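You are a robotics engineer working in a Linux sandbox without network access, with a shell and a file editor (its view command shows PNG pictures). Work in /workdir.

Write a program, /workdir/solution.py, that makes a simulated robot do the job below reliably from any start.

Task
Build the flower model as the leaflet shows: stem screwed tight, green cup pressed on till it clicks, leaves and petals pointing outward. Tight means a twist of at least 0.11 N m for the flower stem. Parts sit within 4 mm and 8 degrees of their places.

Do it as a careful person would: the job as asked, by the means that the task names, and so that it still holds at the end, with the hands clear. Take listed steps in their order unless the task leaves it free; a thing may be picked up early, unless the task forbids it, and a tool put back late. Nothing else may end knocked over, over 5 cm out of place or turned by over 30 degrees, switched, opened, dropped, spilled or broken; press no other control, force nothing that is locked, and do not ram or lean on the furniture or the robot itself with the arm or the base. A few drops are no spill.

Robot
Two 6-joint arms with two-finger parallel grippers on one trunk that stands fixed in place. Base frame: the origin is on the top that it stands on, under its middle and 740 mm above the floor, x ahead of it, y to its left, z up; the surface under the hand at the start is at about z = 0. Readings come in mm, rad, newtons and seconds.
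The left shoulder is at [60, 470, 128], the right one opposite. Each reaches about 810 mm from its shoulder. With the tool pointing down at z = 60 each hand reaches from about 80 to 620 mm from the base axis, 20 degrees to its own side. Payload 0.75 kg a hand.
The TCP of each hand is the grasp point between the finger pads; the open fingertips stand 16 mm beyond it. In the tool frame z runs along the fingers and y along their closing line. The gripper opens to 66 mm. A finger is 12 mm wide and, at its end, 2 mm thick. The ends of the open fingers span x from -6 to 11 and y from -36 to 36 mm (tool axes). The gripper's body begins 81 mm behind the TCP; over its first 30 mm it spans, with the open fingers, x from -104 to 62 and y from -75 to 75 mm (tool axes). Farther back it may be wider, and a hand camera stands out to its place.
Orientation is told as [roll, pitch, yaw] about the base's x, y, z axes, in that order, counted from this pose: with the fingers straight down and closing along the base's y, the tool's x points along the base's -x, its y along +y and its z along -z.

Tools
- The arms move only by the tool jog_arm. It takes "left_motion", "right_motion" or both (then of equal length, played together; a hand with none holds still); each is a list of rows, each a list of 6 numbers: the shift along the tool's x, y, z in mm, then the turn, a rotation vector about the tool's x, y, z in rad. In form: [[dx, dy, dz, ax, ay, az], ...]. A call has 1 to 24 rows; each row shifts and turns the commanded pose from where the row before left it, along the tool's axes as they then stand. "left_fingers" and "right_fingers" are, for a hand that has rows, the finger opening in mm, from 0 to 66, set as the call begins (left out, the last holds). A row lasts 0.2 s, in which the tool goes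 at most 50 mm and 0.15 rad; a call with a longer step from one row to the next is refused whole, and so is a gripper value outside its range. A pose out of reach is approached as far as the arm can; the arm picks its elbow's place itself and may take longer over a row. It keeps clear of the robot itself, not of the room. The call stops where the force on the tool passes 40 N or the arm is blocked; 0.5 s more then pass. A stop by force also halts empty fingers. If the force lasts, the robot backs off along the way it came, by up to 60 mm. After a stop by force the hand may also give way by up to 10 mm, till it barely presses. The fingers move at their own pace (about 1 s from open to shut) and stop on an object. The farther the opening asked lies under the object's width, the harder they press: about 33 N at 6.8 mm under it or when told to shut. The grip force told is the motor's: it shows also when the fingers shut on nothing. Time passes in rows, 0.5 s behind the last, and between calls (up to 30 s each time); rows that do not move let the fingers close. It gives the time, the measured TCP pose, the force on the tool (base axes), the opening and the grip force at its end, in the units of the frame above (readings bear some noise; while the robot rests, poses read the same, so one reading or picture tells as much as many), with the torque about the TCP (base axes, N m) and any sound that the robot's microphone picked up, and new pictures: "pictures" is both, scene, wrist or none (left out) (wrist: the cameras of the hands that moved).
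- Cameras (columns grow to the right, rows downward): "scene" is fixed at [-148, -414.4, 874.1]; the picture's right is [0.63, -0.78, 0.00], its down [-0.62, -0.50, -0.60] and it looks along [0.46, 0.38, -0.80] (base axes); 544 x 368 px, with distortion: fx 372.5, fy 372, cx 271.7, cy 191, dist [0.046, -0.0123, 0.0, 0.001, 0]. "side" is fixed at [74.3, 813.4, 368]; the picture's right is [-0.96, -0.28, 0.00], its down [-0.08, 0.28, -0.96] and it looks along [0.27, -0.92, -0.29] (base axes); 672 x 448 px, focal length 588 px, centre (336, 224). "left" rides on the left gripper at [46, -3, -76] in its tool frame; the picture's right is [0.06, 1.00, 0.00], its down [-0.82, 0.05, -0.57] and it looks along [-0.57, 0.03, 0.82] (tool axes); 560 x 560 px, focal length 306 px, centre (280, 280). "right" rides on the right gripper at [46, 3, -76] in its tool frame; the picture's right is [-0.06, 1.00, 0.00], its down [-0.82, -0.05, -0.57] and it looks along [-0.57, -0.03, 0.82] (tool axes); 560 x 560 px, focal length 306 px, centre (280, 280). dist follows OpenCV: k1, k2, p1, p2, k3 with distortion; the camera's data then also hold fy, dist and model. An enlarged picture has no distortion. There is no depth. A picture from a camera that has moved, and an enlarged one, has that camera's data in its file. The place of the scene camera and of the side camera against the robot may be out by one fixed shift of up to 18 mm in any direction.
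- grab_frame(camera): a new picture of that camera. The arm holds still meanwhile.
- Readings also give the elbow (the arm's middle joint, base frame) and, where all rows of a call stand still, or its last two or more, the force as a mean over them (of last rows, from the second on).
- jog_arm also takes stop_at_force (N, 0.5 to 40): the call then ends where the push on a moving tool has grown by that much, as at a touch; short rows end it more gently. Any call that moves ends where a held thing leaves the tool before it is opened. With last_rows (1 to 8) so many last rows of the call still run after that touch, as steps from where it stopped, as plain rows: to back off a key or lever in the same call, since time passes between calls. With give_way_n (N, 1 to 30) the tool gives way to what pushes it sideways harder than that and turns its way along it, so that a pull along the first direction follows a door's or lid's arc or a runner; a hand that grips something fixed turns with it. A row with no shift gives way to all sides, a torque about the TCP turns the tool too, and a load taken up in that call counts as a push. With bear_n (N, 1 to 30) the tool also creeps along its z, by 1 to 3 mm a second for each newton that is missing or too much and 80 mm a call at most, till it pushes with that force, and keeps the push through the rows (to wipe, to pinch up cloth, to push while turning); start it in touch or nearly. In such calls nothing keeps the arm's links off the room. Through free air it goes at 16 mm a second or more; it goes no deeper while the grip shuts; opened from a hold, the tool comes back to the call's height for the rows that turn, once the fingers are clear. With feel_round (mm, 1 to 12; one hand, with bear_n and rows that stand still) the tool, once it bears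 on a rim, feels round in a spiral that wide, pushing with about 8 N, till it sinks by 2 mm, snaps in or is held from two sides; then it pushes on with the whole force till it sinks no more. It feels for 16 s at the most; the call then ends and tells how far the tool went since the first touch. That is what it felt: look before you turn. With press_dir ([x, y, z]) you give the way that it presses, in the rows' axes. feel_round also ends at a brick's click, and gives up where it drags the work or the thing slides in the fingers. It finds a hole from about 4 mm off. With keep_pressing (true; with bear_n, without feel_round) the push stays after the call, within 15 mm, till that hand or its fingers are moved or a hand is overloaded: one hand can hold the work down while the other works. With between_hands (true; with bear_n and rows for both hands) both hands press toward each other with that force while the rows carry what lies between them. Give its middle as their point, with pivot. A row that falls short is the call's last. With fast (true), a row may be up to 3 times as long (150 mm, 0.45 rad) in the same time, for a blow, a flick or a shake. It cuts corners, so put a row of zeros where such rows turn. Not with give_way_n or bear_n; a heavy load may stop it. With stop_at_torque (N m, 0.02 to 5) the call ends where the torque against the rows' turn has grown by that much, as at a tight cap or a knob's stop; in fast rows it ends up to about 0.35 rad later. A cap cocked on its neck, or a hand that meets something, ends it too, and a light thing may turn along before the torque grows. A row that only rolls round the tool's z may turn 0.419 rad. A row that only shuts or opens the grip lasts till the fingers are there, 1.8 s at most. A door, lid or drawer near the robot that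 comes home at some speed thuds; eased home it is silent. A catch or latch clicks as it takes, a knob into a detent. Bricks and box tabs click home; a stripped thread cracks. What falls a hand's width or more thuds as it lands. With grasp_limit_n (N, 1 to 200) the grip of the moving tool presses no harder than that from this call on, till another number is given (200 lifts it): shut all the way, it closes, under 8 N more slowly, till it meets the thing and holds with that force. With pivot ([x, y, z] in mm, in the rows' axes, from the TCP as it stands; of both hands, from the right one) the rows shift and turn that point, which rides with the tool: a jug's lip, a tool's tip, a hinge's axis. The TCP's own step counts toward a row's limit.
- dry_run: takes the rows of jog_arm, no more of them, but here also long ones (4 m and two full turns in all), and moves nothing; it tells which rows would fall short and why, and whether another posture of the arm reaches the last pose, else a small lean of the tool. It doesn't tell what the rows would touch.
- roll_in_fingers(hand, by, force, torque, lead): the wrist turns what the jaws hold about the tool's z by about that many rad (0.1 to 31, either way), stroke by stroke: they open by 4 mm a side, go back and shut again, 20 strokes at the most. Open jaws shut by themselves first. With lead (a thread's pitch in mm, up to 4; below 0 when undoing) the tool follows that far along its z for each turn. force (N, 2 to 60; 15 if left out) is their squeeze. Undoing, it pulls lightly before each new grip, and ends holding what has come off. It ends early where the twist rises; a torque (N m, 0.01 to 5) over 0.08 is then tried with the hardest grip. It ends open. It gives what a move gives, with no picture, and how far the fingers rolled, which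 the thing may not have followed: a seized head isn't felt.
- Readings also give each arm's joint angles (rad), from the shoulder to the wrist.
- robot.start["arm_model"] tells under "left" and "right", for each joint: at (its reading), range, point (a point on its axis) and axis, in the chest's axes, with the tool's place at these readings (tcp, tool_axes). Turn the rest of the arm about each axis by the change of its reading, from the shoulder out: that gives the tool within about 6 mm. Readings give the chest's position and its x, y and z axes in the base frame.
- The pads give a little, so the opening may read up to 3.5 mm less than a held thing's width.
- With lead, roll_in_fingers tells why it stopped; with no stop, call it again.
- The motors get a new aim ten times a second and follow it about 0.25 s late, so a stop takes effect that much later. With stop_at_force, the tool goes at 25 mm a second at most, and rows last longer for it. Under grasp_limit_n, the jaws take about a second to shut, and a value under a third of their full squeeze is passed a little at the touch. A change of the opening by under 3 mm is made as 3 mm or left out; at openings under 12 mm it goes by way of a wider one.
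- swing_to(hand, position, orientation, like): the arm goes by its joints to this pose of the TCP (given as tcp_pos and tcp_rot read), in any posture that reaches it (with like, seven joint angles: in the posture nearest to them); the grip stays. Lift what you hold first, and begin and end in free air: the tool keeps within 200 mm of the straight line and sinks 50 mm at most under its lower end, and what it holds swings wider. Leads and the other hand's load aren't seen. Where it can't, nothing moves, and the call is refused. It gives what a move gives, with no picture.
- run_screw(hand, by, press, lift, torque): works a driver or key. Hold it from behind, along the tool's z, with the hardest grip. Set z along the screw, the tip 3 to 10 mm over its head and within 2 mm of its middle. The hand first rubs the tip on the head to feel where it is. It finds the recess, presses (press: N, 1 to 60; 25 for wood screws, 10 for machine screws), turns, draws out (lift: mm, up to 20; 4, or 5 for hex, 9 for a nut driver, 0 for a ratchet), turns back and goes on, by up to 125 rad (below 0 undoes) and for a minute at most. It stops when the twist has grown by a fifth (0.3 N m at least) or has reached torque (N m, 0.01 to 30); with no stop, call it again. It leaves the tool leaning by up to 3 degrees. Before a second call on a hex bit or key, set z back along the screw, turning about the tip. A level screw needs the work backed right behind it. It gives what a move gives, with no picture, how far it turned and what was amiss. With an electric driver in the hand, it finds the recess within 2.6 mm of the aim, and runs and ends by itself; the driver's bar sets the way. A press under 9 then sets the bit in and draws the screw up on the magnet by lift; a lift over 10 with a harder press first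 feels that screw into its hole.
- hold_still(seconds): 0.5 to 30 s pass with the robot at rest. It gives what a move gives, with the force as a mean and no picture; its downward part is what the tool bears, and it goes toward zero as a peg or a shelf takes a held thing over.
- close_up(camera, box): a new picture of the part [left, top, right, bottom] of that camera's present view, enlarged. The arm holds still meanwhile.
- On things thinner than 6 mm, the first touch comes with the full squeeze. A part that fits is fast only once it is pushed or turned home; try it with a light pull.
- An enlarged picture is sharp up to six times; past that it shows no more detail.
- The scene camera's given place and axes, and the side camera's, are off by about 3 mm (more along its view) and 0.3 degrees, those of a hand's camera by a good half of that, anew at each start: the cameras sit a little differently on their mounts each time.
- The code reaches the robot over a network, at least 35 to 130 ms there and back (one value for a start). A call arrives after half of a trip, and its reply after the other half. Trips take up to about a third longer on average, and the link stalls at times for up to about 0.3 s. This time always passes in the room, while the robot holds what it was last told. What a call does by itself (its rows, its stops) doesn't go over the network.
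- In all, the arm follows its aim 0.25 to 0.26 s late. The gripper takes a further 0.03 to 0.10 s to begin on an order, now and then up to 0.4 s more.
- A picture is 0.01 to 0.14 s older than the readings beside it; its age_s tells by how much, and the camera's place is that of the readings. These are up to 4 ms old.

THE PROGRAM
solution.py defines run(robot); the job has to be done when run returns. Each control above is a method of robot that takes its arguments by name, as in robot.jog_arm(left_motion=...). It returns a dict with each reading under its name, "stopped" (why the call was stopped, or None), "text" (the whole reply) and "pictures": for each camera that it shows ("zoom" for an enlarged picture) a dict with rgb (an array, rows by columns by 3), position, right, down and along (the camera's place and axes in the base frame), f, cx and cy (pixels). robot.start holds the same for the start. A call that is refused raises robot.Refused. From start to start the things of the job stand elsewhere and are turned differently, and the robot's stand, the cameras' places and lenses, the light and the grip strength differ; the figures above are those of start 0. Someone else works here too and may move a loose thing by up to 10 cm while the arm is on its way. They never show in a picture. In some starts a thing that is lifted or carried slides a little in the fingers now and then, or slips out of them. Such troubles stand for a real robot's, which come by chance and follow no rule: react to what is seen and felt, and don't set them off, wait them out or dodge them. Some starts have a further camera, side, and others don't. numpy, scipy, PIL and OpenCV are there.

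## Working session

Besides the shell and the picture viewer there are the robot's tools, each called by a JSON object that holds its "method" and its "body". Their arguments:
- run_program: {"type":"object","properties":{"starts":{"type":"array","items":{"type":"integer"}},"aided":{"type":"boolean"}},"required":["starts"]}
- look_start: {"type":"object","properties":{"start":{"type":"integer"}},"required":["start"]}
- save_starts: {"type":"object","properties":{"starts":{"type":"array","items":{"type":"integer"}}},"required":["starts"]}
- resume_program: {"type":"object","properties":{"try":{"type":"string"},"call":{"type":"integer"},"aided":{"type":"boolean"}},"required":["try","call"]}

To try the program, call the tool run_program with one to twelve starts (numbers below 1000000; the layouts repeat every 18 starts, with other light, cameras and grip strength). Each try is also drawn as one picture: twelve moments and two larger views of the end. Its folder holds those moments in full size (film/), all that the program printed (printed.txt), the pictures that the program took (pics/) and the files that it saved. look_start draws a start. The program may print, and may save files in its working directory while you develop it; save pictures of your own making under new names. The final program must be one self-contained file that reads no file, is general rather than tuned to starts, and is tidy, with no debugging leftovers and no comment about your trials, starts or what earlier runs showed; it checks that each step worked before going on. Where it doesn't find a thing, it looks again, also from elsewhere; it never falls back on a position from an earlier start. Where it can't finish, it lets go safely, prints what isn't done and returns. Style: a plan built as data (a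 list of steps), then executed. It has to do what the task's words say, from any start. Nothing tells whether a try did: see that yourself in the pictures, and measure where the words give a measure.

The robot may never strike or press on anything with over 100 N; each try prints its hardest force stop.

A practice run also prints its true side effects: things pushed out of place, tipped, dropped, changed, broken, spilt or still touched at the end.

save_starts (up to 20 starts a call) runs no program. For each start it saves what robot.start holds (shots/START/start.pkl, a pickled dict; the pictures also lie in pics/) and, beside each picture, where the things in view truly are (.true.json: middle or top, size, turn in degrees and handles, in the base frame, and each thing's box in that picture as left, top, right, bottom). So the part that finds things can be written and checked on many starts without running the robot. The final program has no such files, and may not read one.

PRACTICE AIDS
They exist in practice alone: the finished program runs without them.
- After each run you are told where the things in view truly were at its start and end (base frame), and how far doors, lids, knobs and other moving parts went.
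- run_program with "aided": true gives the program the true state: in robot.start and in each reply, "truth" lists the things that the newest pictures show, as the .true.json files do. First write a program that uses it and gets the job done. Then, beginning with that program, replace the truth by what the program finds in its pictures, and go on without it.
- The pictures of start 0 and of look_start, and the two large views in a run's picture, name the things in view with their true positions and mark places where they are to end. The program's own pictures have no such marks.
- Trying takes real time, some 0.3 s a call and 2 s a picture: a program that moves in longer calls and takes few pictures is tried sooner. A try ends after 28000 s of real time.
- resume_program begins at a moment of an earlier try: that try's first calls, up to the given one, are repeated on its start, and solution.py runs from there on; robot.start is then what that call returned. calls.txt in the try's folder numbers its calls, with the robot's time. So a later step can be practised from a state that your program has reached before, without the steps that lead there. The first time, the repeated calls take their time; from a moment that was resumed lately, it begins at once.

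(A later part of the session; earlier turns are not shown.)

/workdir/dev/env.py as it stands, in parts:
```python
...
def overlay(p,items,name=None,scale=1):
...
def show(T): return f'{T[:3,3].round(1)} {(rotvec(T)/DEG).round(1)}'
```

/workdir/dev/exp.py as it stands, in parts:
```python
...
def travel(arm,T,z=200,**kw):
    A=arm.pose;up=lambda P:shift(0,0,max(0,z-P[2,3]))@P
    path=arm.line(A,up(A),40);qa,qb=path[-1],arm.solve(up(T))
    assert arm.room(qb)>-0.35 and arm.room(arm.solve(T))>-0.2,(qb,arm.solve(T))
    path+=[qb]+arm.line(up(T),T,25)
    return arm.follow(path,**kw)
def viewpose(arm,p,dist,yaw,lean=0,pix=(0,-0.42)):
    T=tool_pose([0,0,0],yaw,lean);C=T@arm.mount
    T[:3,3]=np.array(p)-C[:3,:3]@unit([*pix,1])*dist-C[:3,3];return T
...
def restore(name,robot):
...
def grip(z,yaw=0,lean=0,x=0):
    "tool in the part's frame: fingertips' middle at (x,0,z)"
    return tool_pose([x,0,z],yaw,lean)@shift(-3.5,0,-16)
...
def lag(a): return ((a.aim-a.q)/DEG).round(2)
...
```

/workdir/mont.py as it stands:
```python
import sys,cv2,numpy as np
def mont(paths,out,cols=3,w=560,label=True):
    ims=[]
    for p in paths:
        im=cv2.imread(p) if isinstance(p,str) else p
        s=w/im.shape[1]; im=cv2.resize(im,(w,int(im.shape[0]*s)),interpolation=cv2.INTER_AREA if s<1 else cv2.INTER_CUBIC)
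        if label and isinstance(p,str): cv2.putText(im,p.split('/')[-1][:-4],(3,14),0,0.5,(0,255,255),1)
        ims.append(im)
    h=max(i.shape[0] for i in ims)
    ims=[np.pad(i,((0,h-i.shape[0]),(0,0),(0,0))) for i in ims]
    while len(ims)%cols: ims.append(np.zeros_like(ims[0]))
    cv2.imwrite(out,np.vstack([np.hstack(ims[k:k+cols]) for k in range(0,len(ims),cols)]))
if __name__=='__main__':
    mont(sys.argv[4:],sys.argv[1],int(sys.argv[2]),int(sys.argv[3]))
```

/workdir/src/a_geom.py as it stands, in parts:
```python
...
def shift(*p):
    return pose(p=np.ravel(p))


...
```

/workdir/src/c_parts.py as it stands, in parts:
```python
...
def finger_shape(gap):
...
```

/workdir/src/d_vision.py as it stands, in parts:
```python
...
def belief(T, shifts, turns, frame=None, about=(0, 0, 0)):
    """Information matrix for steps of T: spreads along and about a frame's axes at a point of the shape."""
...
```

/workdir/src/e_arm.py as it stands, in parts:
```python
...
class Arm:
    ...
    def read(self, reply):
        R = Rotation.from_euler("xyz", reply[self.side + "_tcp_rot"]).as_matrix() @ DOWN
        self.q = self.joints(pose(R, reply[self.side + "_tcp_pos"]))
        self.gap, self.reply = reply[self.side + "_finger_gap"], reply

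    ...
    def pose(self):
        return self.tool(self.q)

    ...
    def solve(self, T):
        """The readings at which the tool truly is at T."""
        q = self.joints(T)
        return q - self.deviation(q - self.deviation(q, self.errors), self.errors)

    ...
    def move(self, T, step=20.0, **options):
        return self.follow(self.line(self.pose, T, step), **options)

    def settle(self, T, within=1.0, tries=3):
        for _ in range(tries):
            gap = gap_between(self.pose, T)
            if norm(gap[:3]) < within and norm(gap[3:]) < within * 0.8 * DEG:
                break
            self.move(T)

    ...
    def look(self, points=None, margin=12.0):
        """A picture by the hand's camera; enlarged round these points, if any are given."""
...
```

```bash
cd /workdir && cat runs/014_start0/calls.log | cut -c1-200 | sed -n '5,12p;30,40p'; rm -f v/*.png; P=runs/014_start0; python mont.py v/a.png 3 600 $P/o182.png $P/o185.png $P/h190.png $P/h204.png $P/o205.png $P/h215.png
```

```text
184 t=248.4 jog_arm {'right_motion': 13, 'right_fingers': 40.0} pos [462.5, -298.2, 89.3] F [1.2, 0.5, 3.5] M [-0.08, 0.12, 0.06] gap 39.4 0.2 | 
185 t=None close_up {'camera': 'right', 'box': [104, 0, 411, 307]} 
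186 t=249.6 jog_arm {'right_motion': 2} pos [461.7, -295.0, 55.4] F [1.1, 0.8, 2.5] M [-0.09, 0.14, 0.08] gap 39.4 0.0 | 
187 t=250.6 jog_arm {'right_motion': 2} pos [461.1, -294.9, 43.7] F [0.6, 0.3, 3.6] M [-0.11, 0.12, 0.09] gap 39.4 0.0 | 
188 t=251.7 jog_arm {'right_motion': 1, 'grasp_limit_n': 200, 'right_fingers': 0.0} pos [460.8, -294.9, 43.3] F [1.5, 0.8, 3.9] M [-0.12, 0.2, 0.07] gap 12.4 32.9 | 
189 t=253.3 jog_arm {'right_motion': 5} pos [460.3, -295.6, 83.2] F [1.6, -0.2, -5.1] M [0.12, -0.2, -0.05] gap 12.4 32.8 | 
190 t=None close_up {'camera': 'right', 'box': [0, 0, 542, 542]} 
191 t=257.1 jog_arm {'right_motion': 15} pos [347.0, -53.4, 116.7] F [0.3, 1.2, 3.8] M [-0.07, 0.1, -0.04] gap 12.4 33.2 | 
209 t=268.4 jog_arm {'right_motion': 1} pos [348.4, -55.3, 74.1] F [-2.0, -3.0, 1.3] M [0.05, -0.01, 0.0] gap 12.4 33.3 | 
210 t=269.6 jog_arm {'right_motion': 3} pos [349.4, -57.7, 65.8] F [0.1, 1.0, 3.9] M [-0.1, 0.16, -0.02] gap 12.4 33.1 | 
211 t=270.4 jog_arm {'right_motion': 1} pos [349.3, -57.8, 64.0] F [0.9, 0.6, 9.2] M [-0.24, 0.16, 0.01] gap 12.4 32.7 | 
212 t=271.4 jog_arm {'right_motion': 2} pos [349.7, -57.5, 63.8] F [-0.5, 0.1, 15.6] M [-0.36, 0.3, -0.02] gap 12.4 33.1 | 
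213 t=272.8 jog_arm {'right_motion': 4} pos [350.2, -57.0, 63.9] F [-1.7, -4.5, 19.6] M [-0.34, 0.21, -0.02] gap 12.4 33.7 | 
214 t=274.5 jog_arm {'right_motion': 6} pos [350.5, -56.1, 63.5] F [-3.3, -4.9, 23.8] M [-0.57, 0.25, -0.01] gap 12.4 33.5 | 
215 t=None close_up {'camera': 'right', 'box': [0, 0, 467, 467]} 
```

View /workdir/v/a.png

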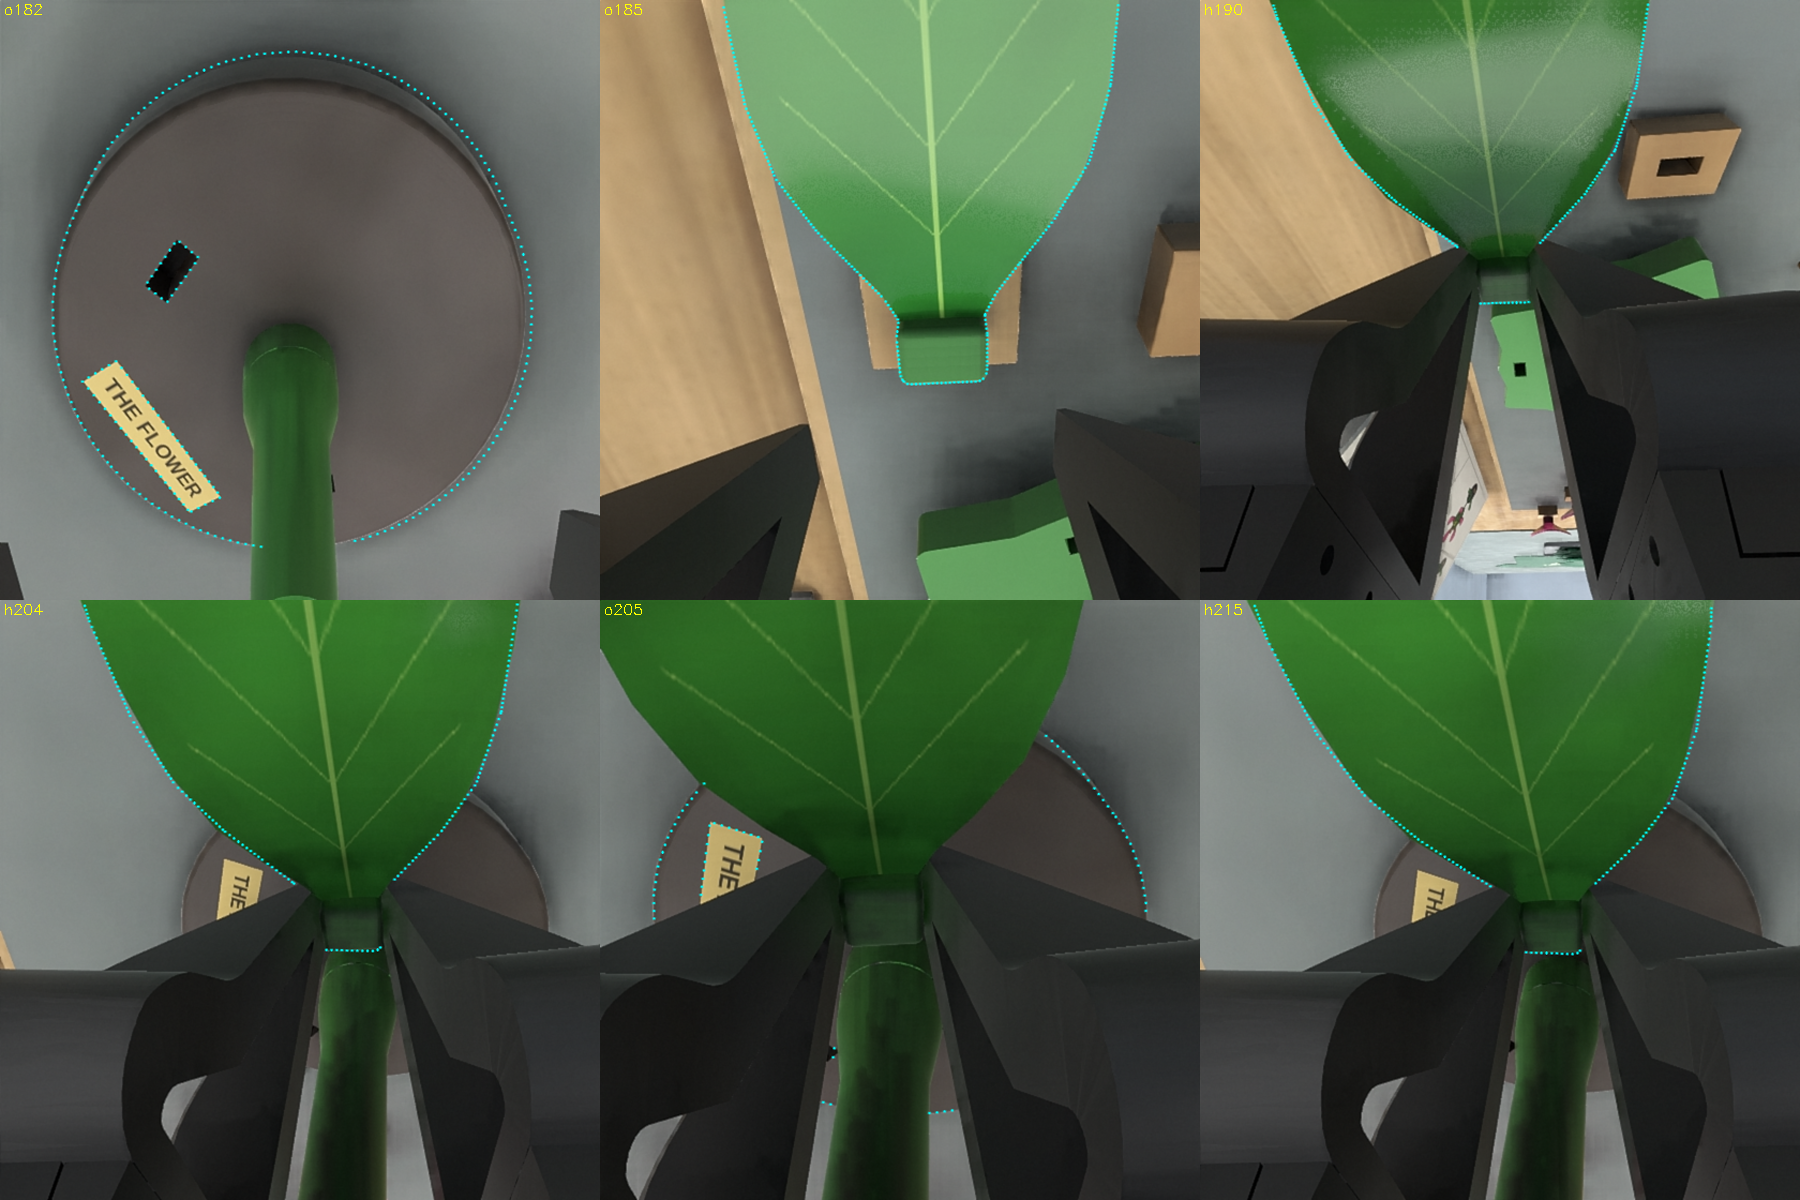

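```bash
cd /workdir && cat > solution.py <<'E'
exec(open('/workdir/dev/exp.py').read())
def run(robot):
    R,L,a,B,base,cup=restore('leaf',robot);seat=a.seat
    p=base.pose[:3,3]
    T=viewpose(L,seat[:3,3]+[0,0,20],260,-130*DEG,45*DEG);print(show(T),L.solve(T))
    T=viewpose(L,seat[:3,3]+[0,0,20],260,-50*DEG,45*DEG);print(show(T),L.solve(T))
    travel(L,T,200)
    rel=inv(grip(4,180*DEG,10*DEG))
    def watch(rel):
        P=L.look(put(base.pose,np.array([[70,0,0],[-70,0,0],[0,70,0],[0,-130,70]])),5)
        fb=fit([P],BASE.shape,base.pose,5,belief(base.pose,4,1*DEG),others=[(STEM.shape,base.pose)])
        T=fb.pose@inv(base.pose)@a.pose@rel
        fl=fit([P],LEAF.shape,T,5,belief(T,4,4*DEG),others=[(STEM.shape,fb.pose),(finger_shape(a.gap),fb.pose@inv(base.pose)@a.pose)])
        overlay(P,[(BASE.shape,fb.pose),(LEAF.shape,fl.pose),(STEM.shape,fb.pose)],f'w{R.n}.png')
        print(R.n,'watch %.2f %.2f'%(fb.score,fl.score),show(inv(fb.pose@LEAF_SEATS[1])@fl.pose),'reck',show(inv(seat)@a.pose@rel))
        L.look(put(seat,[[0,0,0],[0,0,40]]),10)
    watch(rel)
    G=shift(1.5,1.5,17)@seat@inv(rel);a.move(G,5);a.settle(G,0.7);watch(rel)
    d=a.pose[:3,:3].T@-Z
    r=a.jog([[0]*6]*2,bear_n=12,feel_round=4,press_dir=d.tolist());print(show(inv(seat)@a.pose@rel),lag(a));watch(rel)
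    r=a.jog([[0]*6]*4);print(show(inv(seat)@a.pose@rel))
    r=a.jog([[0]*6]*10,bear_n=25,press_dir=d.tolist());print(show(inv(seat)@a.pose@rel),lag(a));watch(rel)
    r=a.jog([[0]*6]*4);print(show(inv(seat)@a.pose@rel))
E
```

```text
(no output)
```

{"method": "resume_program", "body": {"try": "014_start0", "call": 209}}

```text
start 0: the program ran to its end; ended at 301 s after 17 calls; force stops 0; side effects: flower leaf1 is still touched; picture: runs/015_start0/film.png
truly, at the start (base frame, mm): flower model base middle [338.0, -11.0, 26.0], turned 87.0 degrees; model petal middle [213.0, 347.0, 5.0], turned 25.0 degrees; model petal middle [345.0, 284.0, 35.0], turned -90.0 degrees; model petal middle [430.0, 284.0, 35.0], turned -90.0 degrees; model petal middle [300.0, 164.0, 35.0], turned -90.0 degrees; model petal middle [390.0, 164.0, 35.0], turned -90.0 degrees; model leaf middle [460.0, -340.0, 41.0], turned -90.0 degrees; model leaf middle [341.0, -431.0, 3.0], turned -166.0 degrees; model stamen middle [253.0, -195.0, 44.0], turned -90.0 degrees; model stamen middle [253.0, -237.0, 44.0], turned -90.0 degrees; model stamen middle [253.0, -279.0, 44.0], turned -90.0 degrees; model stamen middle [253.0, -321.0, 44.0], turned -90.0 degrees; model stamen middle [253.0, -363.0, 44.0], turned -90.0 degrees; model pistil middle [278.0, -137.0, 47.0], turned 37.0 degrees; flower stem middle [305.0, -230.0, 67.0], turned -90.0 degrees; sepal cup middle [400.0, -195.0, 34.0], turned -90.0 degrees
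truly, at the end (base frame, mm): flower model base middle [340.0, -12.0, 26.0], turned 85.0 degrees; model petal middle [213.0, 347.0, 5.0], turned 25.0 degrees; model petal middle [345.0, 284.0, 35.0], turned -90.0 degrees; model petal middle [430.0, 284.0, 35.0], turned -90.0 degrees; model petal middle [300.0, 164.0, 35.0], turned -90.0 degrees; model petal middle [390.0, 164.0, 35.0], turned -90.0 degrees; model leaf middle [366.0, -82.0, 67.0], turned -75.0 degrees; model leaf middle [341.0, -431.0, 3.0], turned -166.0 degrees; model stamen middle [253.0, -195.0, 44.0], turned -90.0 degrees; model stamen middle [253.0, -237.0, 44.0], turned -90.0 degrees; model stamen middle [253.0, -279.0, 44.0], turned -90.0 degrees; model stamen middle [253.0, -321.0, 44.0], turned -90.0 degrees; model stamen middle [253.0, -363.0, 44.0], turned -90.0 degrees; model pistil middle [278.0, -137.0, 47.0], turned 37.0 degrees; flower stem middle [340.0, -12.0, 91.0], turned 61.0 degrees; sepal cup middle [400.0, -195.0, 34.0], turned -90.0 degrees
[435.6  49.5 173. ] [136.9  63.9 -56.7] [-0.6   1.04  0.43 -0.77  1.71  1.58]
[264.   50.3 173. ] [ 58.  124.5 -24. ] [-1.23  0.18  1.78  0.57  0.49 -0.74]
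211 watch 0.87 0.68 [ 6.8  0.5 24. ] [ 6.8 -4.5 -2.1] reck [ 4.  -1.2 23.2] [ 4.1 -7.9  2.1]
217 watch 0.83 0.93 [-1.2  3.1 19.5] [ 0.5 -0.5  1.2] reck [-1.5  2.  17.4] [ 0.1 -0.1  0.1]
[-8.3  6.6 13. ] [ 1.6  1.6 -0.6] [-0.33 -0.6  -1.46 -0.37  2.89 -0.35]
220 watch 0.81 0.97 [-7.2  8.  15.2] [-1.9 -0.2 -1.1] reck [-8.3  6.6 13. ] [ 1.6  1.6 -0.6]
[-8.1  6.1 13. ] [ 1.6  1.5 -0.5]
[-10.5   8.4  13. ] [ 2.4  2.5 -0.7] [-0.34 -0.33 -2.07 -0.65  4.35 -0.17]
224 watch 0.83 0.00 [-10.5   8.4  13. ] [ 2.4  2.5 -0.7] reck [-10.5   8.4  13. ] [ 2.4  2.5 -0.7]
[-11.    8.6  13. ] [ 2.5  2.7 -0.8]
```

```bash
cd /workdir; ls; ls src dev runs; wc -l src/*; cat src/a_geom.py src/b_shape.py
```

```text
dev
mont.py
pics
runs
shots
solution.py
src
start0
v
dev:
__pycache__
cupm.py
env.py
err13.pkl
err7.pkl
exp.py
leaf.pkl
lg.py
m_base.py
m_cup.py
m_err.py
m_err2.py
m_fing.py
m_fr.py
m_lag.py
m_lay.py
m_petal.py
m_rest.py
m_rest2.py
petal.pkl
petal2.pkl
shapes0.py
st_cal.pkl
st_leaf.pkl
st_stem.pkl
vis.py
xlib.py

runs:
002_start0
003_start0
004_start13
004_start7
005_start0
006_start0
007_start0
007_start5
008_start0
009_start0
010_start0
011_start0
012_start0
013_start0
014_start0
015_start0

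src:
a_geom.py
b_shape.py
c_parts.py
d_vision.py
e_arm.py
   97 src/a_geom.py
  100 src/b_shape.py
   82 src/c_parts.py
  234 src/d_vision.py
  236 src/e_arm.py
  749 total
import math
from collections import namedtuple

import cv2
import numpy as np
from scipy.optimize import least_squares
from scipy.spatial import ConvexHull
from scipy.spatial.transform import Rotation

# ----------------------------------------------------------------------------
# Geometry. Poses are 4 x 4 matrices, lengths are mm, angles are rad.
# ----------------------------------------------------------------------------
DEG = math.pi / 180
X, Y, Z = np.eye(3)
DOWN = np.diag([-1.0, 1.0, -1.0])


def rot(vector):
    return cv2.Rodrigues(np.asarray(vector, float))[0]


def rotvec(R):
    return Rotation.from_matrix(R[:3, :3]).as_rotvec()


def pose(R=np.eye(3), p=(0, 0, 0)):
    T = np.eye(4)
    T[:3, :3], T[:3, 3] = R, p
    return T


def shift(*p):
    return pose(p=np.ravel(p))


def turn(axis, angle):
    return pose(rot(np.asarray(axis) * angle))


def inv(T):
    return pose(T[:3, :3].T, -T[:3, :3].T @ T[:3, 3])


def put(T, points):
    return np.asarray(points, float) @ T[:3, :3].T + T[:3, 3]


def step_of(d):
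    """The pose that six numbers (shift, rotation vector) stand for."""
    return pose(rot(d[3:]), d[:3])


def gap_between(A, B):
    """B as seen from A, as six numbers."""
    D = inv(A) @ B
    return np.r_[D[:3, 3], rotvec(D)]


def blend(A, B, share):
    return A @ step_of(gap_between(A, B) * share)


def norm(v):
    return float(np.linalg.norm(v))


def unit(v):
    return np.asarray(v, float) / max(norm(v), 1e-9)


def wrap(angle, period=2 * math.pi):
    return (angle + period / 2) % period - period / 2


def heading(v):
    return math.atan2(v[1], v[0])


def angle_between(a, b):
    return math.atan2(norm(np.cross(a, b)), float(np.dot(a, b)))


def swing(a, b):
    """The smallest rotation that takes direction a to direction b."""
    axis = np.cross(a, b)
    if norm(axis) < 1e-9:
        axis = np.cross(a, X if abs(unit(a)[0]) < 0.9 else Y)
    return rot(unit(axis) * angle_between(a, b))


def tool_pose(p, yaw=0.0, lean=0.0):
    """Fingers down, the camera looking toward yaw; lean tips the fingers that way."""
    return pose(rot(Z * yaw) @ rot(-Y * lean) @ DOWN, p)


def ramp(x, low, high):
    return np.clip((x - low) / (high - low), 0, 1)


# ----------------------------------------------------------------------------
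# Shapes: triangle meshes whose faces carry a paint.
# ----------------------------------------------------------------------------
# hue and its half width (degrees), least and most chroma, shade (0 black .. 9 bright)
Paint = namedtuple("Paint", "hue width least most shade")
PAINTS = {
    "air": None,
    "pink": Paint(-8, 30, 0.16, 9, 7),
    "magenta": Paint(-2, 30, 0.25, 9, 4),
    "green": Paint(150, 27, 0.16, 9, 5),
    "green side": Paint(150, 27, 0.16, 9, 3),
    "lime": Paint(115, 22, 0.2, 9, 7),
    "lime side": Paint(115, 24, 0.2, 9, 4),
    "yellow": Paint(70, 16, 0.72, 9, 7),
    "cream": Paint(85, 45, 0.04, 0.42, 6),
    "label": Paint(82, 25, 0.2, 0.8, 8),
    "steel": Paint(0, 999, -1, 0.3, 8),
    "slate": Paint(0, 999, -1, 0.3, 2),
    "finger": Paint(0, 999, -1, 0.3, 1),
    "hole": Paint(0, 999, -1, 9, 0),
    "blank": None,
}
PAINT = {name: k for k, name in enumerate(PAINTS)}


def loft(rings, paint, caps=None):
    """Skin over rings that run anticlockwise about the way from the first to the last."""
    rings = np.asarray(rings, float)
    m, n = rings.shape[:2]
    bands = [paint] * (m - 1) if isinstance(paint, str) else list(paint)
    first, last = caps or (bands[0], bands[-1])
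    a = np.arange(n)
    b = (a + 1) % n
    faces, paints = [], []
    for k, band in enumerate(bands):
        lo, hi = k * n, (k + 1) * n
        faces += [np.c_[lo + a, lo + b, hi + b], np.c_[lo + a, hi + b, hi + a]]
        paints += [band] * (2 * n)
    top = (m - 1) * n
    faces += [np.c_[b, a, np.full(n, m * n)], np.c_[top + a, top + b, np.full(n, m * n + 1)]]
    paints += [first] * n + [last] * n
    points = np.vstack([rings.reshape(-1, 3), rings[0].mean(0), rings[-1].mean(0)])
    return points, np.vstack(faces), np.array([PAINT[name] for name in paints])


def circle(r, z, n=20, at=(0, 0)):
    a = np.arange(n) * 2 * math.pi / n
    return np.c_[at[0] + r * np.cos(a), at[1] + r * np.sin(a), np.full(n, z)]


def oblong(hx, hy, z, r=0.0):
    """A rectangle of these half sizes, its corners rounded by r."""
    points = []
    for k, (sx, sy) in enumerate(((1, 1), (-1, 1), (-1, -1), (1, -1))):
        for a in (np.array([0, 30, 60, 90]) + 90 * k) * DEG if r else [0]:
            points.append([sx * (hx - r) + r * math.cos(a), sy * (hy - r) + r * math.sin(a), z])
    return np.array(points)


def lathe(profile, paint, caps=None, n=20):
    return loft([circle(r, z, n) for r, z in profile], paint, caps)


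def decal(ring, paint):
    """A flat patch that faces up."""
    k = np.arange(1, len(ring) - 1)
    return np.asarray(ring, float), np.c_[0 * k, k, k + 1], np.full(len(k), PAINT[paint])


def moved(T, piece):
    return put(T, piece[0]), piece[1], piece[2]


class Shape:
    def __init__(self, *pieces):
        starts = np.cumsum([0] + [len(p[0]) for p in pieces])
        self.points = np.vstack([p[0] for p in pieces])
        self.faces = np.vstack([p[1] + s for p, s in zip(pieces, starts)])
        self.paint = np.concatenate([p[2] for p in pieces])
        corner = self.points[self.faces]
        self.normals = np.cross(corner[:, 1] - corner[:, 0], corner[:, 2] - corner[:, 0])
        self.levels = np.einsum("ij,ij->i", self.normals, corner[:, 0])
        self.edges = np.stack([self.faces, np.roll(self.faces, -1, 1)], 2).reshape(-1, 2)
        self.owner = np.repeat(np.arange(len(self.faces)), 3)
        owners = {tuple(e): f for e, f in zip(self.edges.tolist(), self.owner)}
        self.other = np.array([owners.get((b, a), -1) for a, b in self.edges.tolist()])
        self.middle = (self.points.min(0) + self.points.max(0)) / 2
        self.radius = np.linalg.norm(self.points - self.middle, axis=1).max()

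    def facing(self, T):
        """Which faces look toward a camera in whose frame the shape stands at T."""
        return self.normals @ inv(T)[:3, 3] > self.levels

    def outline_edges(self, T):
        front = self.facing(T)
        shown = front[self.owner] & (self.paint[self.owner] != PAINT["blank"])
        rim = (self.other < 0) | ~front[self.other]
        return self.edges[shown & (rim | (self.paint[self.owner] < self.paint[self.other]))]
```

```bash
cd /workdir; cat src/c_parts.py src/d_vision.py
```

```text
# ----------------------------------------------------------------------------
# The kit. A part's origin is where it sits on its seat; z is up, x is along a blade.
# ----------------------------------------------------------------------------
def slot_mark(T):
    return moved(T, decal(oblong(3.3, 7.3, 0.02), "hole"))


def base_shape():
    body = lathe([(66, -BASE_THICK), (66, -2), (65.4, -0.6), (64, 0)], "slate", n=48)
    stud = lathe([(3.9, 0), (3.9, 11), (3.1, 12)], "steel")
    label = moved(shift(47.6, 0, 0), decal(oblong(6.15, 26.3, 0.1), "label"))
    return Shape(body, stud, label, *map(slot_mark, LEAF_SEATS))


def cup_shape():
    fifth = ((63.0, 0), (62.55, 18), (75.8, 34.3), (76.5, 36), (75.8, 37.7), (62.55, 54))
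    rim = np.array([rot(Z * (72 * k + a) * DEG) @ X * r for k in range(5) for r, a in fifth])
    return Shape(loft([rim - 15 * Z, rim], "green side", ("green side", "green")),
                 lathe([(14, -CUP_FOOT), (14, -15)], "blank"),
                 lathe([(14, 0), (14, BOSS)], "blank", ("blank", "lime"), 24),
                 decal(circle(5.3, BOSS + 0.02), "hole"), *map(slot_mark, PETAL_SEATS),
                 *(moved(T, decal(circle(3.3, 0.02, 16), "hole")) for T in STAMEN_SEATS))


def bladed_shapes(stations, cupping, block_paint, blade_paint):
    """A block with a blade, with and without its tab. Stations are x, z and half width."""
    block = loft([oblong(4 + r, 7 + r, z, r) for r, z in ((0.5, 0.1), (1.5, 0.7), (2, 2), (2, 17), (1.5, 18.3),
                                                          (0.5, 18.9))], block_paint)
    across = np.linspace(-1, 1, 7)
    tops = [np.c_[np.full(7, x), w * across, z + cupping * (w * across) ** 2] for x, z, w in stations]
    blade = loft([np.vstack([top - 2.65 * Z, top[::-1]]) for top in tops], blade_paint)
    tab = loft([oblong(2.7, 6.65, z) for z in (-14, 0.5)], block_paint)
    return Shape(block, blade, tab), Shape(block, blade)


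def turned_shapes(profile, paints, pin):
    """A round part with and without its pin, which takes so many points of the profile."""
    return Shape(lathe(profile, paints)), Shape(lathe(profile[pin:], paints[pin:]))


def finger_shape(gap):
    pieces = []
    for side in (1, -1):
        rings = []
        for z, back, front, inner, outer in ((-62, -29.7, 23.2, 7.9, 39.5), (16, -1.4, 8.45, -0.05, 2.15)):
            low, high = sorted((side * (gap / 2 + inner), side * (gap / 2 + outer)))
            rings.append([[front, high, z], [back, high, z], [back, low, z], [front, low, z]])
        pieces.append(loft(rings, "finger", ("blank", "finger")))
        pieces.append(moved(shift(14, side * (gap / 2 + 42), 0),
                            loft([oblong(14, 30, z) for z in (-66, -47)], "blank")))
    return Shape(*pieces)


TRAY, BASE_THICK, STEM_SHOULDER, CUP_FOOT, BOSS = 8.0, 24.0, 105.0, 36.5, 14.5
LEAF_SEATS = [turn(Z, a * DEG) @ shift(40.4, 0, 0) for a in (70, -70)]
PETAL_SEATS = [turn(Z, 72 * k * DEG) @ shift(51, 0, 0) for k in range(5)]
STAMEN_SEATS = [turn(Z, (72 * k + 36) * DEG) @ shift(34, 0, 0) for k in range(5)]

# bare: the shape without what a seat hides; depth: how far it sinks into or onto its seat;
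# period: the turn about z after which it looks the same (0 for round things)
Kind = namedtuple("Kind", "name shape bare paint depth period")
BASE = Kind("base", *[base_shape()] * 2, "label", 0, 360 * DEG)
CUP = Kind("cup", *[cup_shape()] * 2, "green", 12, 72 * DEG)
STEM = Kind("stem", *turned_shapes([(13, 0), (13, 20), (9.4, 41), (9, STEM_SHOULDER), (5, STEM_SHOULDER + 0.01),
                                    (5, 116), (4, 117)], ["green"] * 6, 0), "green", 12, 0)
LEAF = Kind("leaf", *bladed_shapes(
    [(5.4, 13.2, 8.2), (12.5, 18.2, 10.4), (19.6, 23.0, 14.1), (27.6, 28.0, 18.4), (36.4, 33.2, 21.7),
     (45.3, 38.0, 22.3), (54.2, 42.2, 21.2), (63.1, 45.8, 18.8), (71.9, 49.0, 15.2), (80.8, 51.8, 10.3),
     (87.9, 53.8, 5.5), (94.1, 55.3, 0.8)], 0.0055, "green", "green"), "green", 14, 360 * DEG)
PETAL = Kind("petal", *bladed_shapes(
    [(5.5, 13.0, 7.8), (13.5, 16.7, 10.5), (21.6, 20.0, 15.0), (29.6, 23.1, 20.1), (37.6, 25.9, 24.9),
     (45.7, 28.4, 28.7), (53.7, 30.7, 30.8), (61.8, 32.9, 30.8), (68.2, 34.5, 28.9), (73.8, 35.8, 25.6),
     (78.7, 36.8, 21.0), (82.7, 37.6, 14.7), (85.1, 38.1, 7.8), (85.9, 38.3, 2.3)], 0.0075, "magenta", "pink"),
    "pink", 14, 360 * DEG)
PISTIL = Kind("pistil", *turned_shapes(
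    [(4, -14), (5, -13), (5, 0), (9, 0.01), (12.5, 5), (13, 14), (9, 23), (4, 29), (4, 48), (8, 52), (8, 61),
     (4, 64)], ["lime"] * 11, 3), "lime", 14, 0)
STAMEN = Kind("stamen", *turned_shapes(
    [(2, -11), (3, -10), (3, 0), (5.5, 0.01), (5.5, 2.5), (3, 2.51), (3, 36.3), (7, 40.9), (7, 55.3), (3.3, 59.7)],
    ["cream"] * 6 + ["yellow"] * 3, 3), "yellow", 11, 0)


# ----------------------------------------------------------------------------
# Vision: a shape's pose is found by drawing its outline onto the edges in a picture.
# ----------------------------------------------------------------------------
def hue_chroma(rgb):
    r, g, b = rgb[..., 0], rgb[..., 1], rgb[..., 2]
    level = (r + g + b) / 3 + 8
    u, v = (r - g) / level, ((r + g) / 2 - b) / level
    return np.arctan2(v, u) / DEG, np.hypot(u, v)


PAINT_TABLE = np.array([p or (0, 999, -1, 9, np.nan) for p in PAINTS.values()], float)


def likeness(hue, chroma, paint):
    """0..1: how well colours agree with a paint (an index, or an array of them)."""
    centre, width, least, most = (PAINT_TABLE[paint, k] for k in range(4))
    return (ramp(width - np.abs(wrap(hue - centre, 360)), -7, 7)
            * ramp(chroma - least, -0.05, 0.05) * ramp(most - chroma, -0.08, 0.08))


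class Picture:
    """A picture without distortion. Its eye is the camera's pose in the frame that fits work in."""

    def __init__(self, data, eye, gains=(1, 1, 1), screens=()):
        self.rgb = np.asarray(data["rgb"], np.float32) * np.asarray(gains, np.float32)
        self.f, self.centre = data["f"], np.array([data["cx"], data["cy"]])
        self.size = np.array(self.rgb.shape[1::-1])
        self.eye, self.screens = eye, list(screens)
        self.blurred, self.colours = {}, None

    def project(self, points):
        """Pixels of points that are given in the camera's frame."""
        return self.centre + self.f * points[..., :2] / np.maximum(points[..., 2:], 1.0)

    def pixels(self, points):
        return self.project(put(inv(self.eye), points))

    def rays(self, uv):
        uv = (np.asarray(uv, float) - self.centre) / self.f
        return np.concatenate([uv, np.ones_like(uv[..., :1])], -1) @ self.eye[:3, :3].T

    def on_level(self, uv, z):
        ray = self.rays(uv)
        return self.eye[:3, 3] + ray * (z - self.eye[2, 3]) / np.minimum(ray[..., 2:], -1e-3)

    def inside(self, uv, margin=0):
        return np.all((uv > margin) & (uv < self.size - margin), axis=-1)

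    def sample(self, uv, blur=0.8):
        if blur not in self.blurred:
            self.blurred[blur] = cv2.GaussianBlur(self.rgb, (0, 0), blur)
        uv = (uv - 0.5).astype(np.float32)
        return cv2.remap(self.blurred[blur], uv[..., 0], uv[..., 1], cv2.INTER_LINEAR,
                         borderMode=cv2.BORDER_REPLICATE)

    def mask(self, paint):
        if self.colours is None:
            self.colours = hue_chroma(cv2.GaussianBlur(self.rgb, (0, 0), 1.0))
        return likeness(*self.colours, PAINT[paint]) > 0.5

    def triangles(self, shape, T):
        """Pixels, depths and paints of the faces that the camera sees from the front."""
        T = inv(self.eye) @ T
        points = put(T, shape.points)
        keep = shape.facing(T) & (points[shape.faces, 2].min(1) > 4)
        faces = shape.faces[keep]
        return self.project(points)[faces], points[faces, 2], shape.paint[keep]

    def cover(self, placed):
        """The pixels that these (shape, pose) pairs cover."""
        canvas = np.zeros(self.rgb.shape[:2], np.uint8)
        for shape, T in placed:
            for corners in np.clip((self.triangles(shape, T)[0] - 0.5) * 16, -1e6, 1e6).astype(np.int32):
                cv2.fillConvexPoly(canvas, corners, 1, shift=4)
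        return canvas > 0


def surface_at(uv, triangles):
    """Depth and paint of the nearest face at each pixel."""
    corners, depths, paints = triangles
    low, high = corners.min(1), corners.max(1)
    near = np.nonzero(np.all((high > uv.min(0)) & (low < uv.max(0)), axis=1))[0]
    low, high = low[near], high[near]
    i, j = np.nonzero((uv[:, :1] >= low[:, 0]) & (uv[:, :1] <= high[:, 0])
                      & (uv[:, 1:] >= low[:, 1]) & (uv[:, 1:] <= high[:, 1]))
    j = near[j]
    d = corners[j] - uv[i, None]
    share = np.roll(d[..., 0], -1, 1) * np.roll(d[..., 1], -2, 1) - np.roll(d[..., 1], -1, 1) * np.roll(d[..., 0], -2, 1)
    hit = np.all(share <= 0, axis=1) & (share.sum(1) < -1e-9)
    i, j, share = i[hit], j[hit], share[hit]
    z = share.sum(1) / (share / depths[j]).sum(1)
    order = np.argsort(-z)
    depth, paint = np.full(len(uv), np.inf), np.zeros(len(uv), int)
    depth[i[order]], paint[i[order]] = z[order], paints[j[order]]
    return depth, paint


def joined(triangle_sets):
    return [np.concatenate(column) for column in zip(*triangle_sets)]


Outline = namedtuple("Outline", "ends share points uv normals inner outer")


def outline(picture, shape, T, screen, count):
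    """About count points on the shape's visible outline, with the paints on both sides."""
    local = inv(picture.eye) @ T
    points = put(local, shape.points)
    edges = shape.outline_edges(local)
    edges = edges[points[edges, 2].min(1) > 10]
    ends = picture.project(points)[edges]
    keep = np.all((ends.max(1) > 0) & (ends.min(1) < picture.size), axis=1)
    edges, ends = edges[keep], ends[keep]
    length = np.linalg.norm(ends[:, 1] - ends[:, 0], axis=1) + 1e-9
    if length.sum() < 20:
        return None
    total = np.cumsum(length)
    spacing = max(total[-1] / (2 * count), 2.0)
    at = np.arange(spacing / 2, total[-1], spacing)
    k = np.searchsorted(total, at)
    edges, share = edges[k], (1 - (total[k] - at) / length[k])[:, None]
    along = (ends[k, 1] - ends[k, 0]) / length[k, None]
    normals = np.c_[-along[:, 1], along[:, 0]]
    spots = points[edges[:, 0]] * (1 - share) + points[edges[:, 1]] * share
    uv = picture.project(spots)
    own = picture.triangles(shape, T)
    depth, paint = surface_at(np.vstack([uv - normals, uv + normals]), own)
    inner, outer = np.split(paint, 2)
    keep = (picture.inside(uv, 4) & (depth[len(uv):] > spots[:, 2] * (1 - 3 / picture.f) - 1.5)
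            & (inner != outer) & (inner != PAINT["air"]) & (inner != PAINT["blank"]))
    if screen:
        margin = 0.012 * picture.f
        probes = np.vstack([uv, uv + margin * normals, uv - margin * normals])
        keep &= surface_at(probes, screen)[0].reshape(3, -1).min(0) > spots[:, 2] - 1.0
    if keep.sum() < 6:
        return None
    spots = shape.points[edges[:, 0]] * (1 - share) + shape.points[edges[:, 1]] * share
    return Outline(*(column[keep] for column in (edges, share, spots, uv, normals, inner, outer)))


def find_edges(picture, line, reach):
    """For each outline point: how far along its normal the matching edge lies, and how well it matches."""
    stride = 1 if reach <= 12 else 2 if reach <= 26 else 4
    half = int(reach / stride) + 4
    offsets = np.arange(-half, half + 1) * float(stride)
    uv = line.uv[:, None] + offsets[:, None] * line.normals[:, None]
    side = line.normals[:, None, ::-1] * [1.2 * stride, -1.2 * stride]
    rgb = sum(picture.sample(uv + k * side, 0.7 * stride) for k in (-1, 0, 1)) / 3
    inner, outer = (rgb[:, :-6] + rgb[:, 1:-5]) / 2, (rgb[:, 5:-1] + rgb[:, 6:]) / 2
    slope = np.linalg.norm(rgb[:, 4:-2] - rgb[:, 2:-4], axis=2)
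    light_in, light_out = inner.mean(2) + 10, outer.mean(2) + 10
    contrast = 2 * np.linalg.norm(inner - outer, axis=2) / (light_in + light_out)
    p_in, p_out = line.inner[:, None], line.outer[:, None]
    c_in, c_out = hue_chroma(inner), hue_chroma(outer)
    brighter = np.log(light_in / light_out)
    order = np.nan_to_num(np.sign(PAINT_TABLE[p_in, 4] - PAINT_TABLE[p_out, 4]))
    grey = PAINT_TABLE[p_in, 1] > 180
    alike = np.abs(PAINT_TABLE[p_in, 0] - PAINT_TABLE[p_out, 0]) < 45
    unknown = np.isnan(PAINT_TABLE[p_out, 4])
    beyond = np.where(unknown, 1 - 0.7 * likeness(*c_out, p_in), likeness(*c_out, p_out))
    order = np.where(unknown, np.where(grey, np.sign(PAINT_TABLE[p_in, 4] - 4), 0),
                     np.where(grey | alike | (p_out == PAINT["hole"]), order, 0))
    match = (likeness(*c_in, p_in) * beyond * contrast / (contrast + 0.25) * ramp(contrast, 0.05, 0.12)
             * np.where(order == 0, 1, ramp(order * brighter, -0.02, 0.1)))
    before, here, after = slope[:, :-2], slope[:, 1:-1], slope[:, 2:]
    offsets, match = offsets[4:-4], match[:, 1:-1] * (here >= before) * (here > after)
    match *= picture.inside(uv[:, 4:-4], 2)
    best = np.argmax(match * (1 - 0.6 * (offsets / (reach + stride)) ** 2) ** 2, axis=1)
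    row = np.arange(len(best))
    before, here, after = before[row, best], here[row, best], after[row, best]
    fine = 0.5 * (before - after) / np.minimum(before - 2 * here + after, -1e-6)
    return offsets[best] + stride * np.clip(fine, -1, 1), match[row, best]


def edge_rows(picture, T, points, normals):
    """Pixels of shape points, and how they move along the normals with a small step of the pose."""
    local = inv(picture.eye) @ T
    spots = put(local, points)
    depth = spots[:, 2:]
    pull = picture.f / depth * np.c_[normals, -np.sum(normals * spots[:, :2], 1) / depth[:, 0]] @ local[:3, :3]
    return picture.project(spots), np.c_[pull, np.cross(points, pull)]


# score: the share of the visible outline that lies on a matching edge; seen: its number of points
Fit = namedtuple("Fit", "pose score seen information")


def belief(T, shifts, turns, frame=None, about=(0, 0, 0)):
    """Information matrix for steps of T: spreads along and about a frame's axes at a point of the shape."""
    R = (T if frame is None else frame)[:3, :3].T @ T[:3, :3]
    lever = np.cross(np.eye(3), np.asarray(about, float)).T
    A = np.block([[R, R @ lever], [np.zeros((3, 3)), R]])
    A /= np.r_[np.broadcast_to(shifts, 3), np.broadcast_to(turns, 3)][:, None]
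    return A.T @ A


def fit(pictures, shape, T, reach=6.0, prior=None, others=(), count=160, finest=0.0, expected=None):
    """Refine pose T, which may be out by reach mm. prior says how firmly the expected pose is believed."""
    expected = T if expected is None else expected
    prior = belief(T, 40, 0.6, about=shape.middle) if prior is None else prior
    screens = [joined([p.triangles(*o) for o in around]) if around else None
               for p in pictures for around in [p.screens + list(others)]]
    result, last_rounds = Fit(T, 0.0, 0, prior), 2
    while last_rounds:
        found, least = [], True
        for picture, screen in zip(pictures, screens):
            line = outline(picture, shape, T, screen, count)
            if line is None:
                continue
            scale = picture.f / np.median(put(inv(picture.eye) @ T, line.points)[:, 2])
            floor = max(3.0, 0.7 * scale, finest * scale)
            least &= reach * scale <= floor
            span = min(max(reach * scale, floor), 70)
            offset, match = find_edges(picture, line, span)
            found.append((picture, line, line.uv + offset[:, None] * line.normals, match, span, floor))
        if not found:
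            return Fit(T, 0.0, 0, prior)
        for tight in (0.6, 0.4, 0.3):
            H, g, good, seen = prior.copy(), prior @ gap_between(T, expected), 0.0, 0
            for picture, line, target, match, span, floor in found:
                uv, J = edge_rows(picture, T, line.points, line.normals)
                miss = np.sum((target - uv) * line.normals, axis=1)
                weight = ramp(match, 0.05, 0.45) / (1 + (miss / (tight * span)) ** 2) ** 2
                weight *= min(1.0, 40 / len(miss)) / (0.2 * span) ** 2
                H, g = H + J.T @ (J * weight[:, None]), g + J.T @ (weight * miss)
                good += np.sum(ramp(match, 0.05, 0.2) * ramp(np.abs(miss), 0.8 * floor, 0.4 * floor))
                seen += len(miss)
            T = T @ step_of(np.linalg.solve(H, g))
        result = Fit(T, good / seen, seen, H)
        reach *= 0.62
        last_rounds -= least
    return result
```

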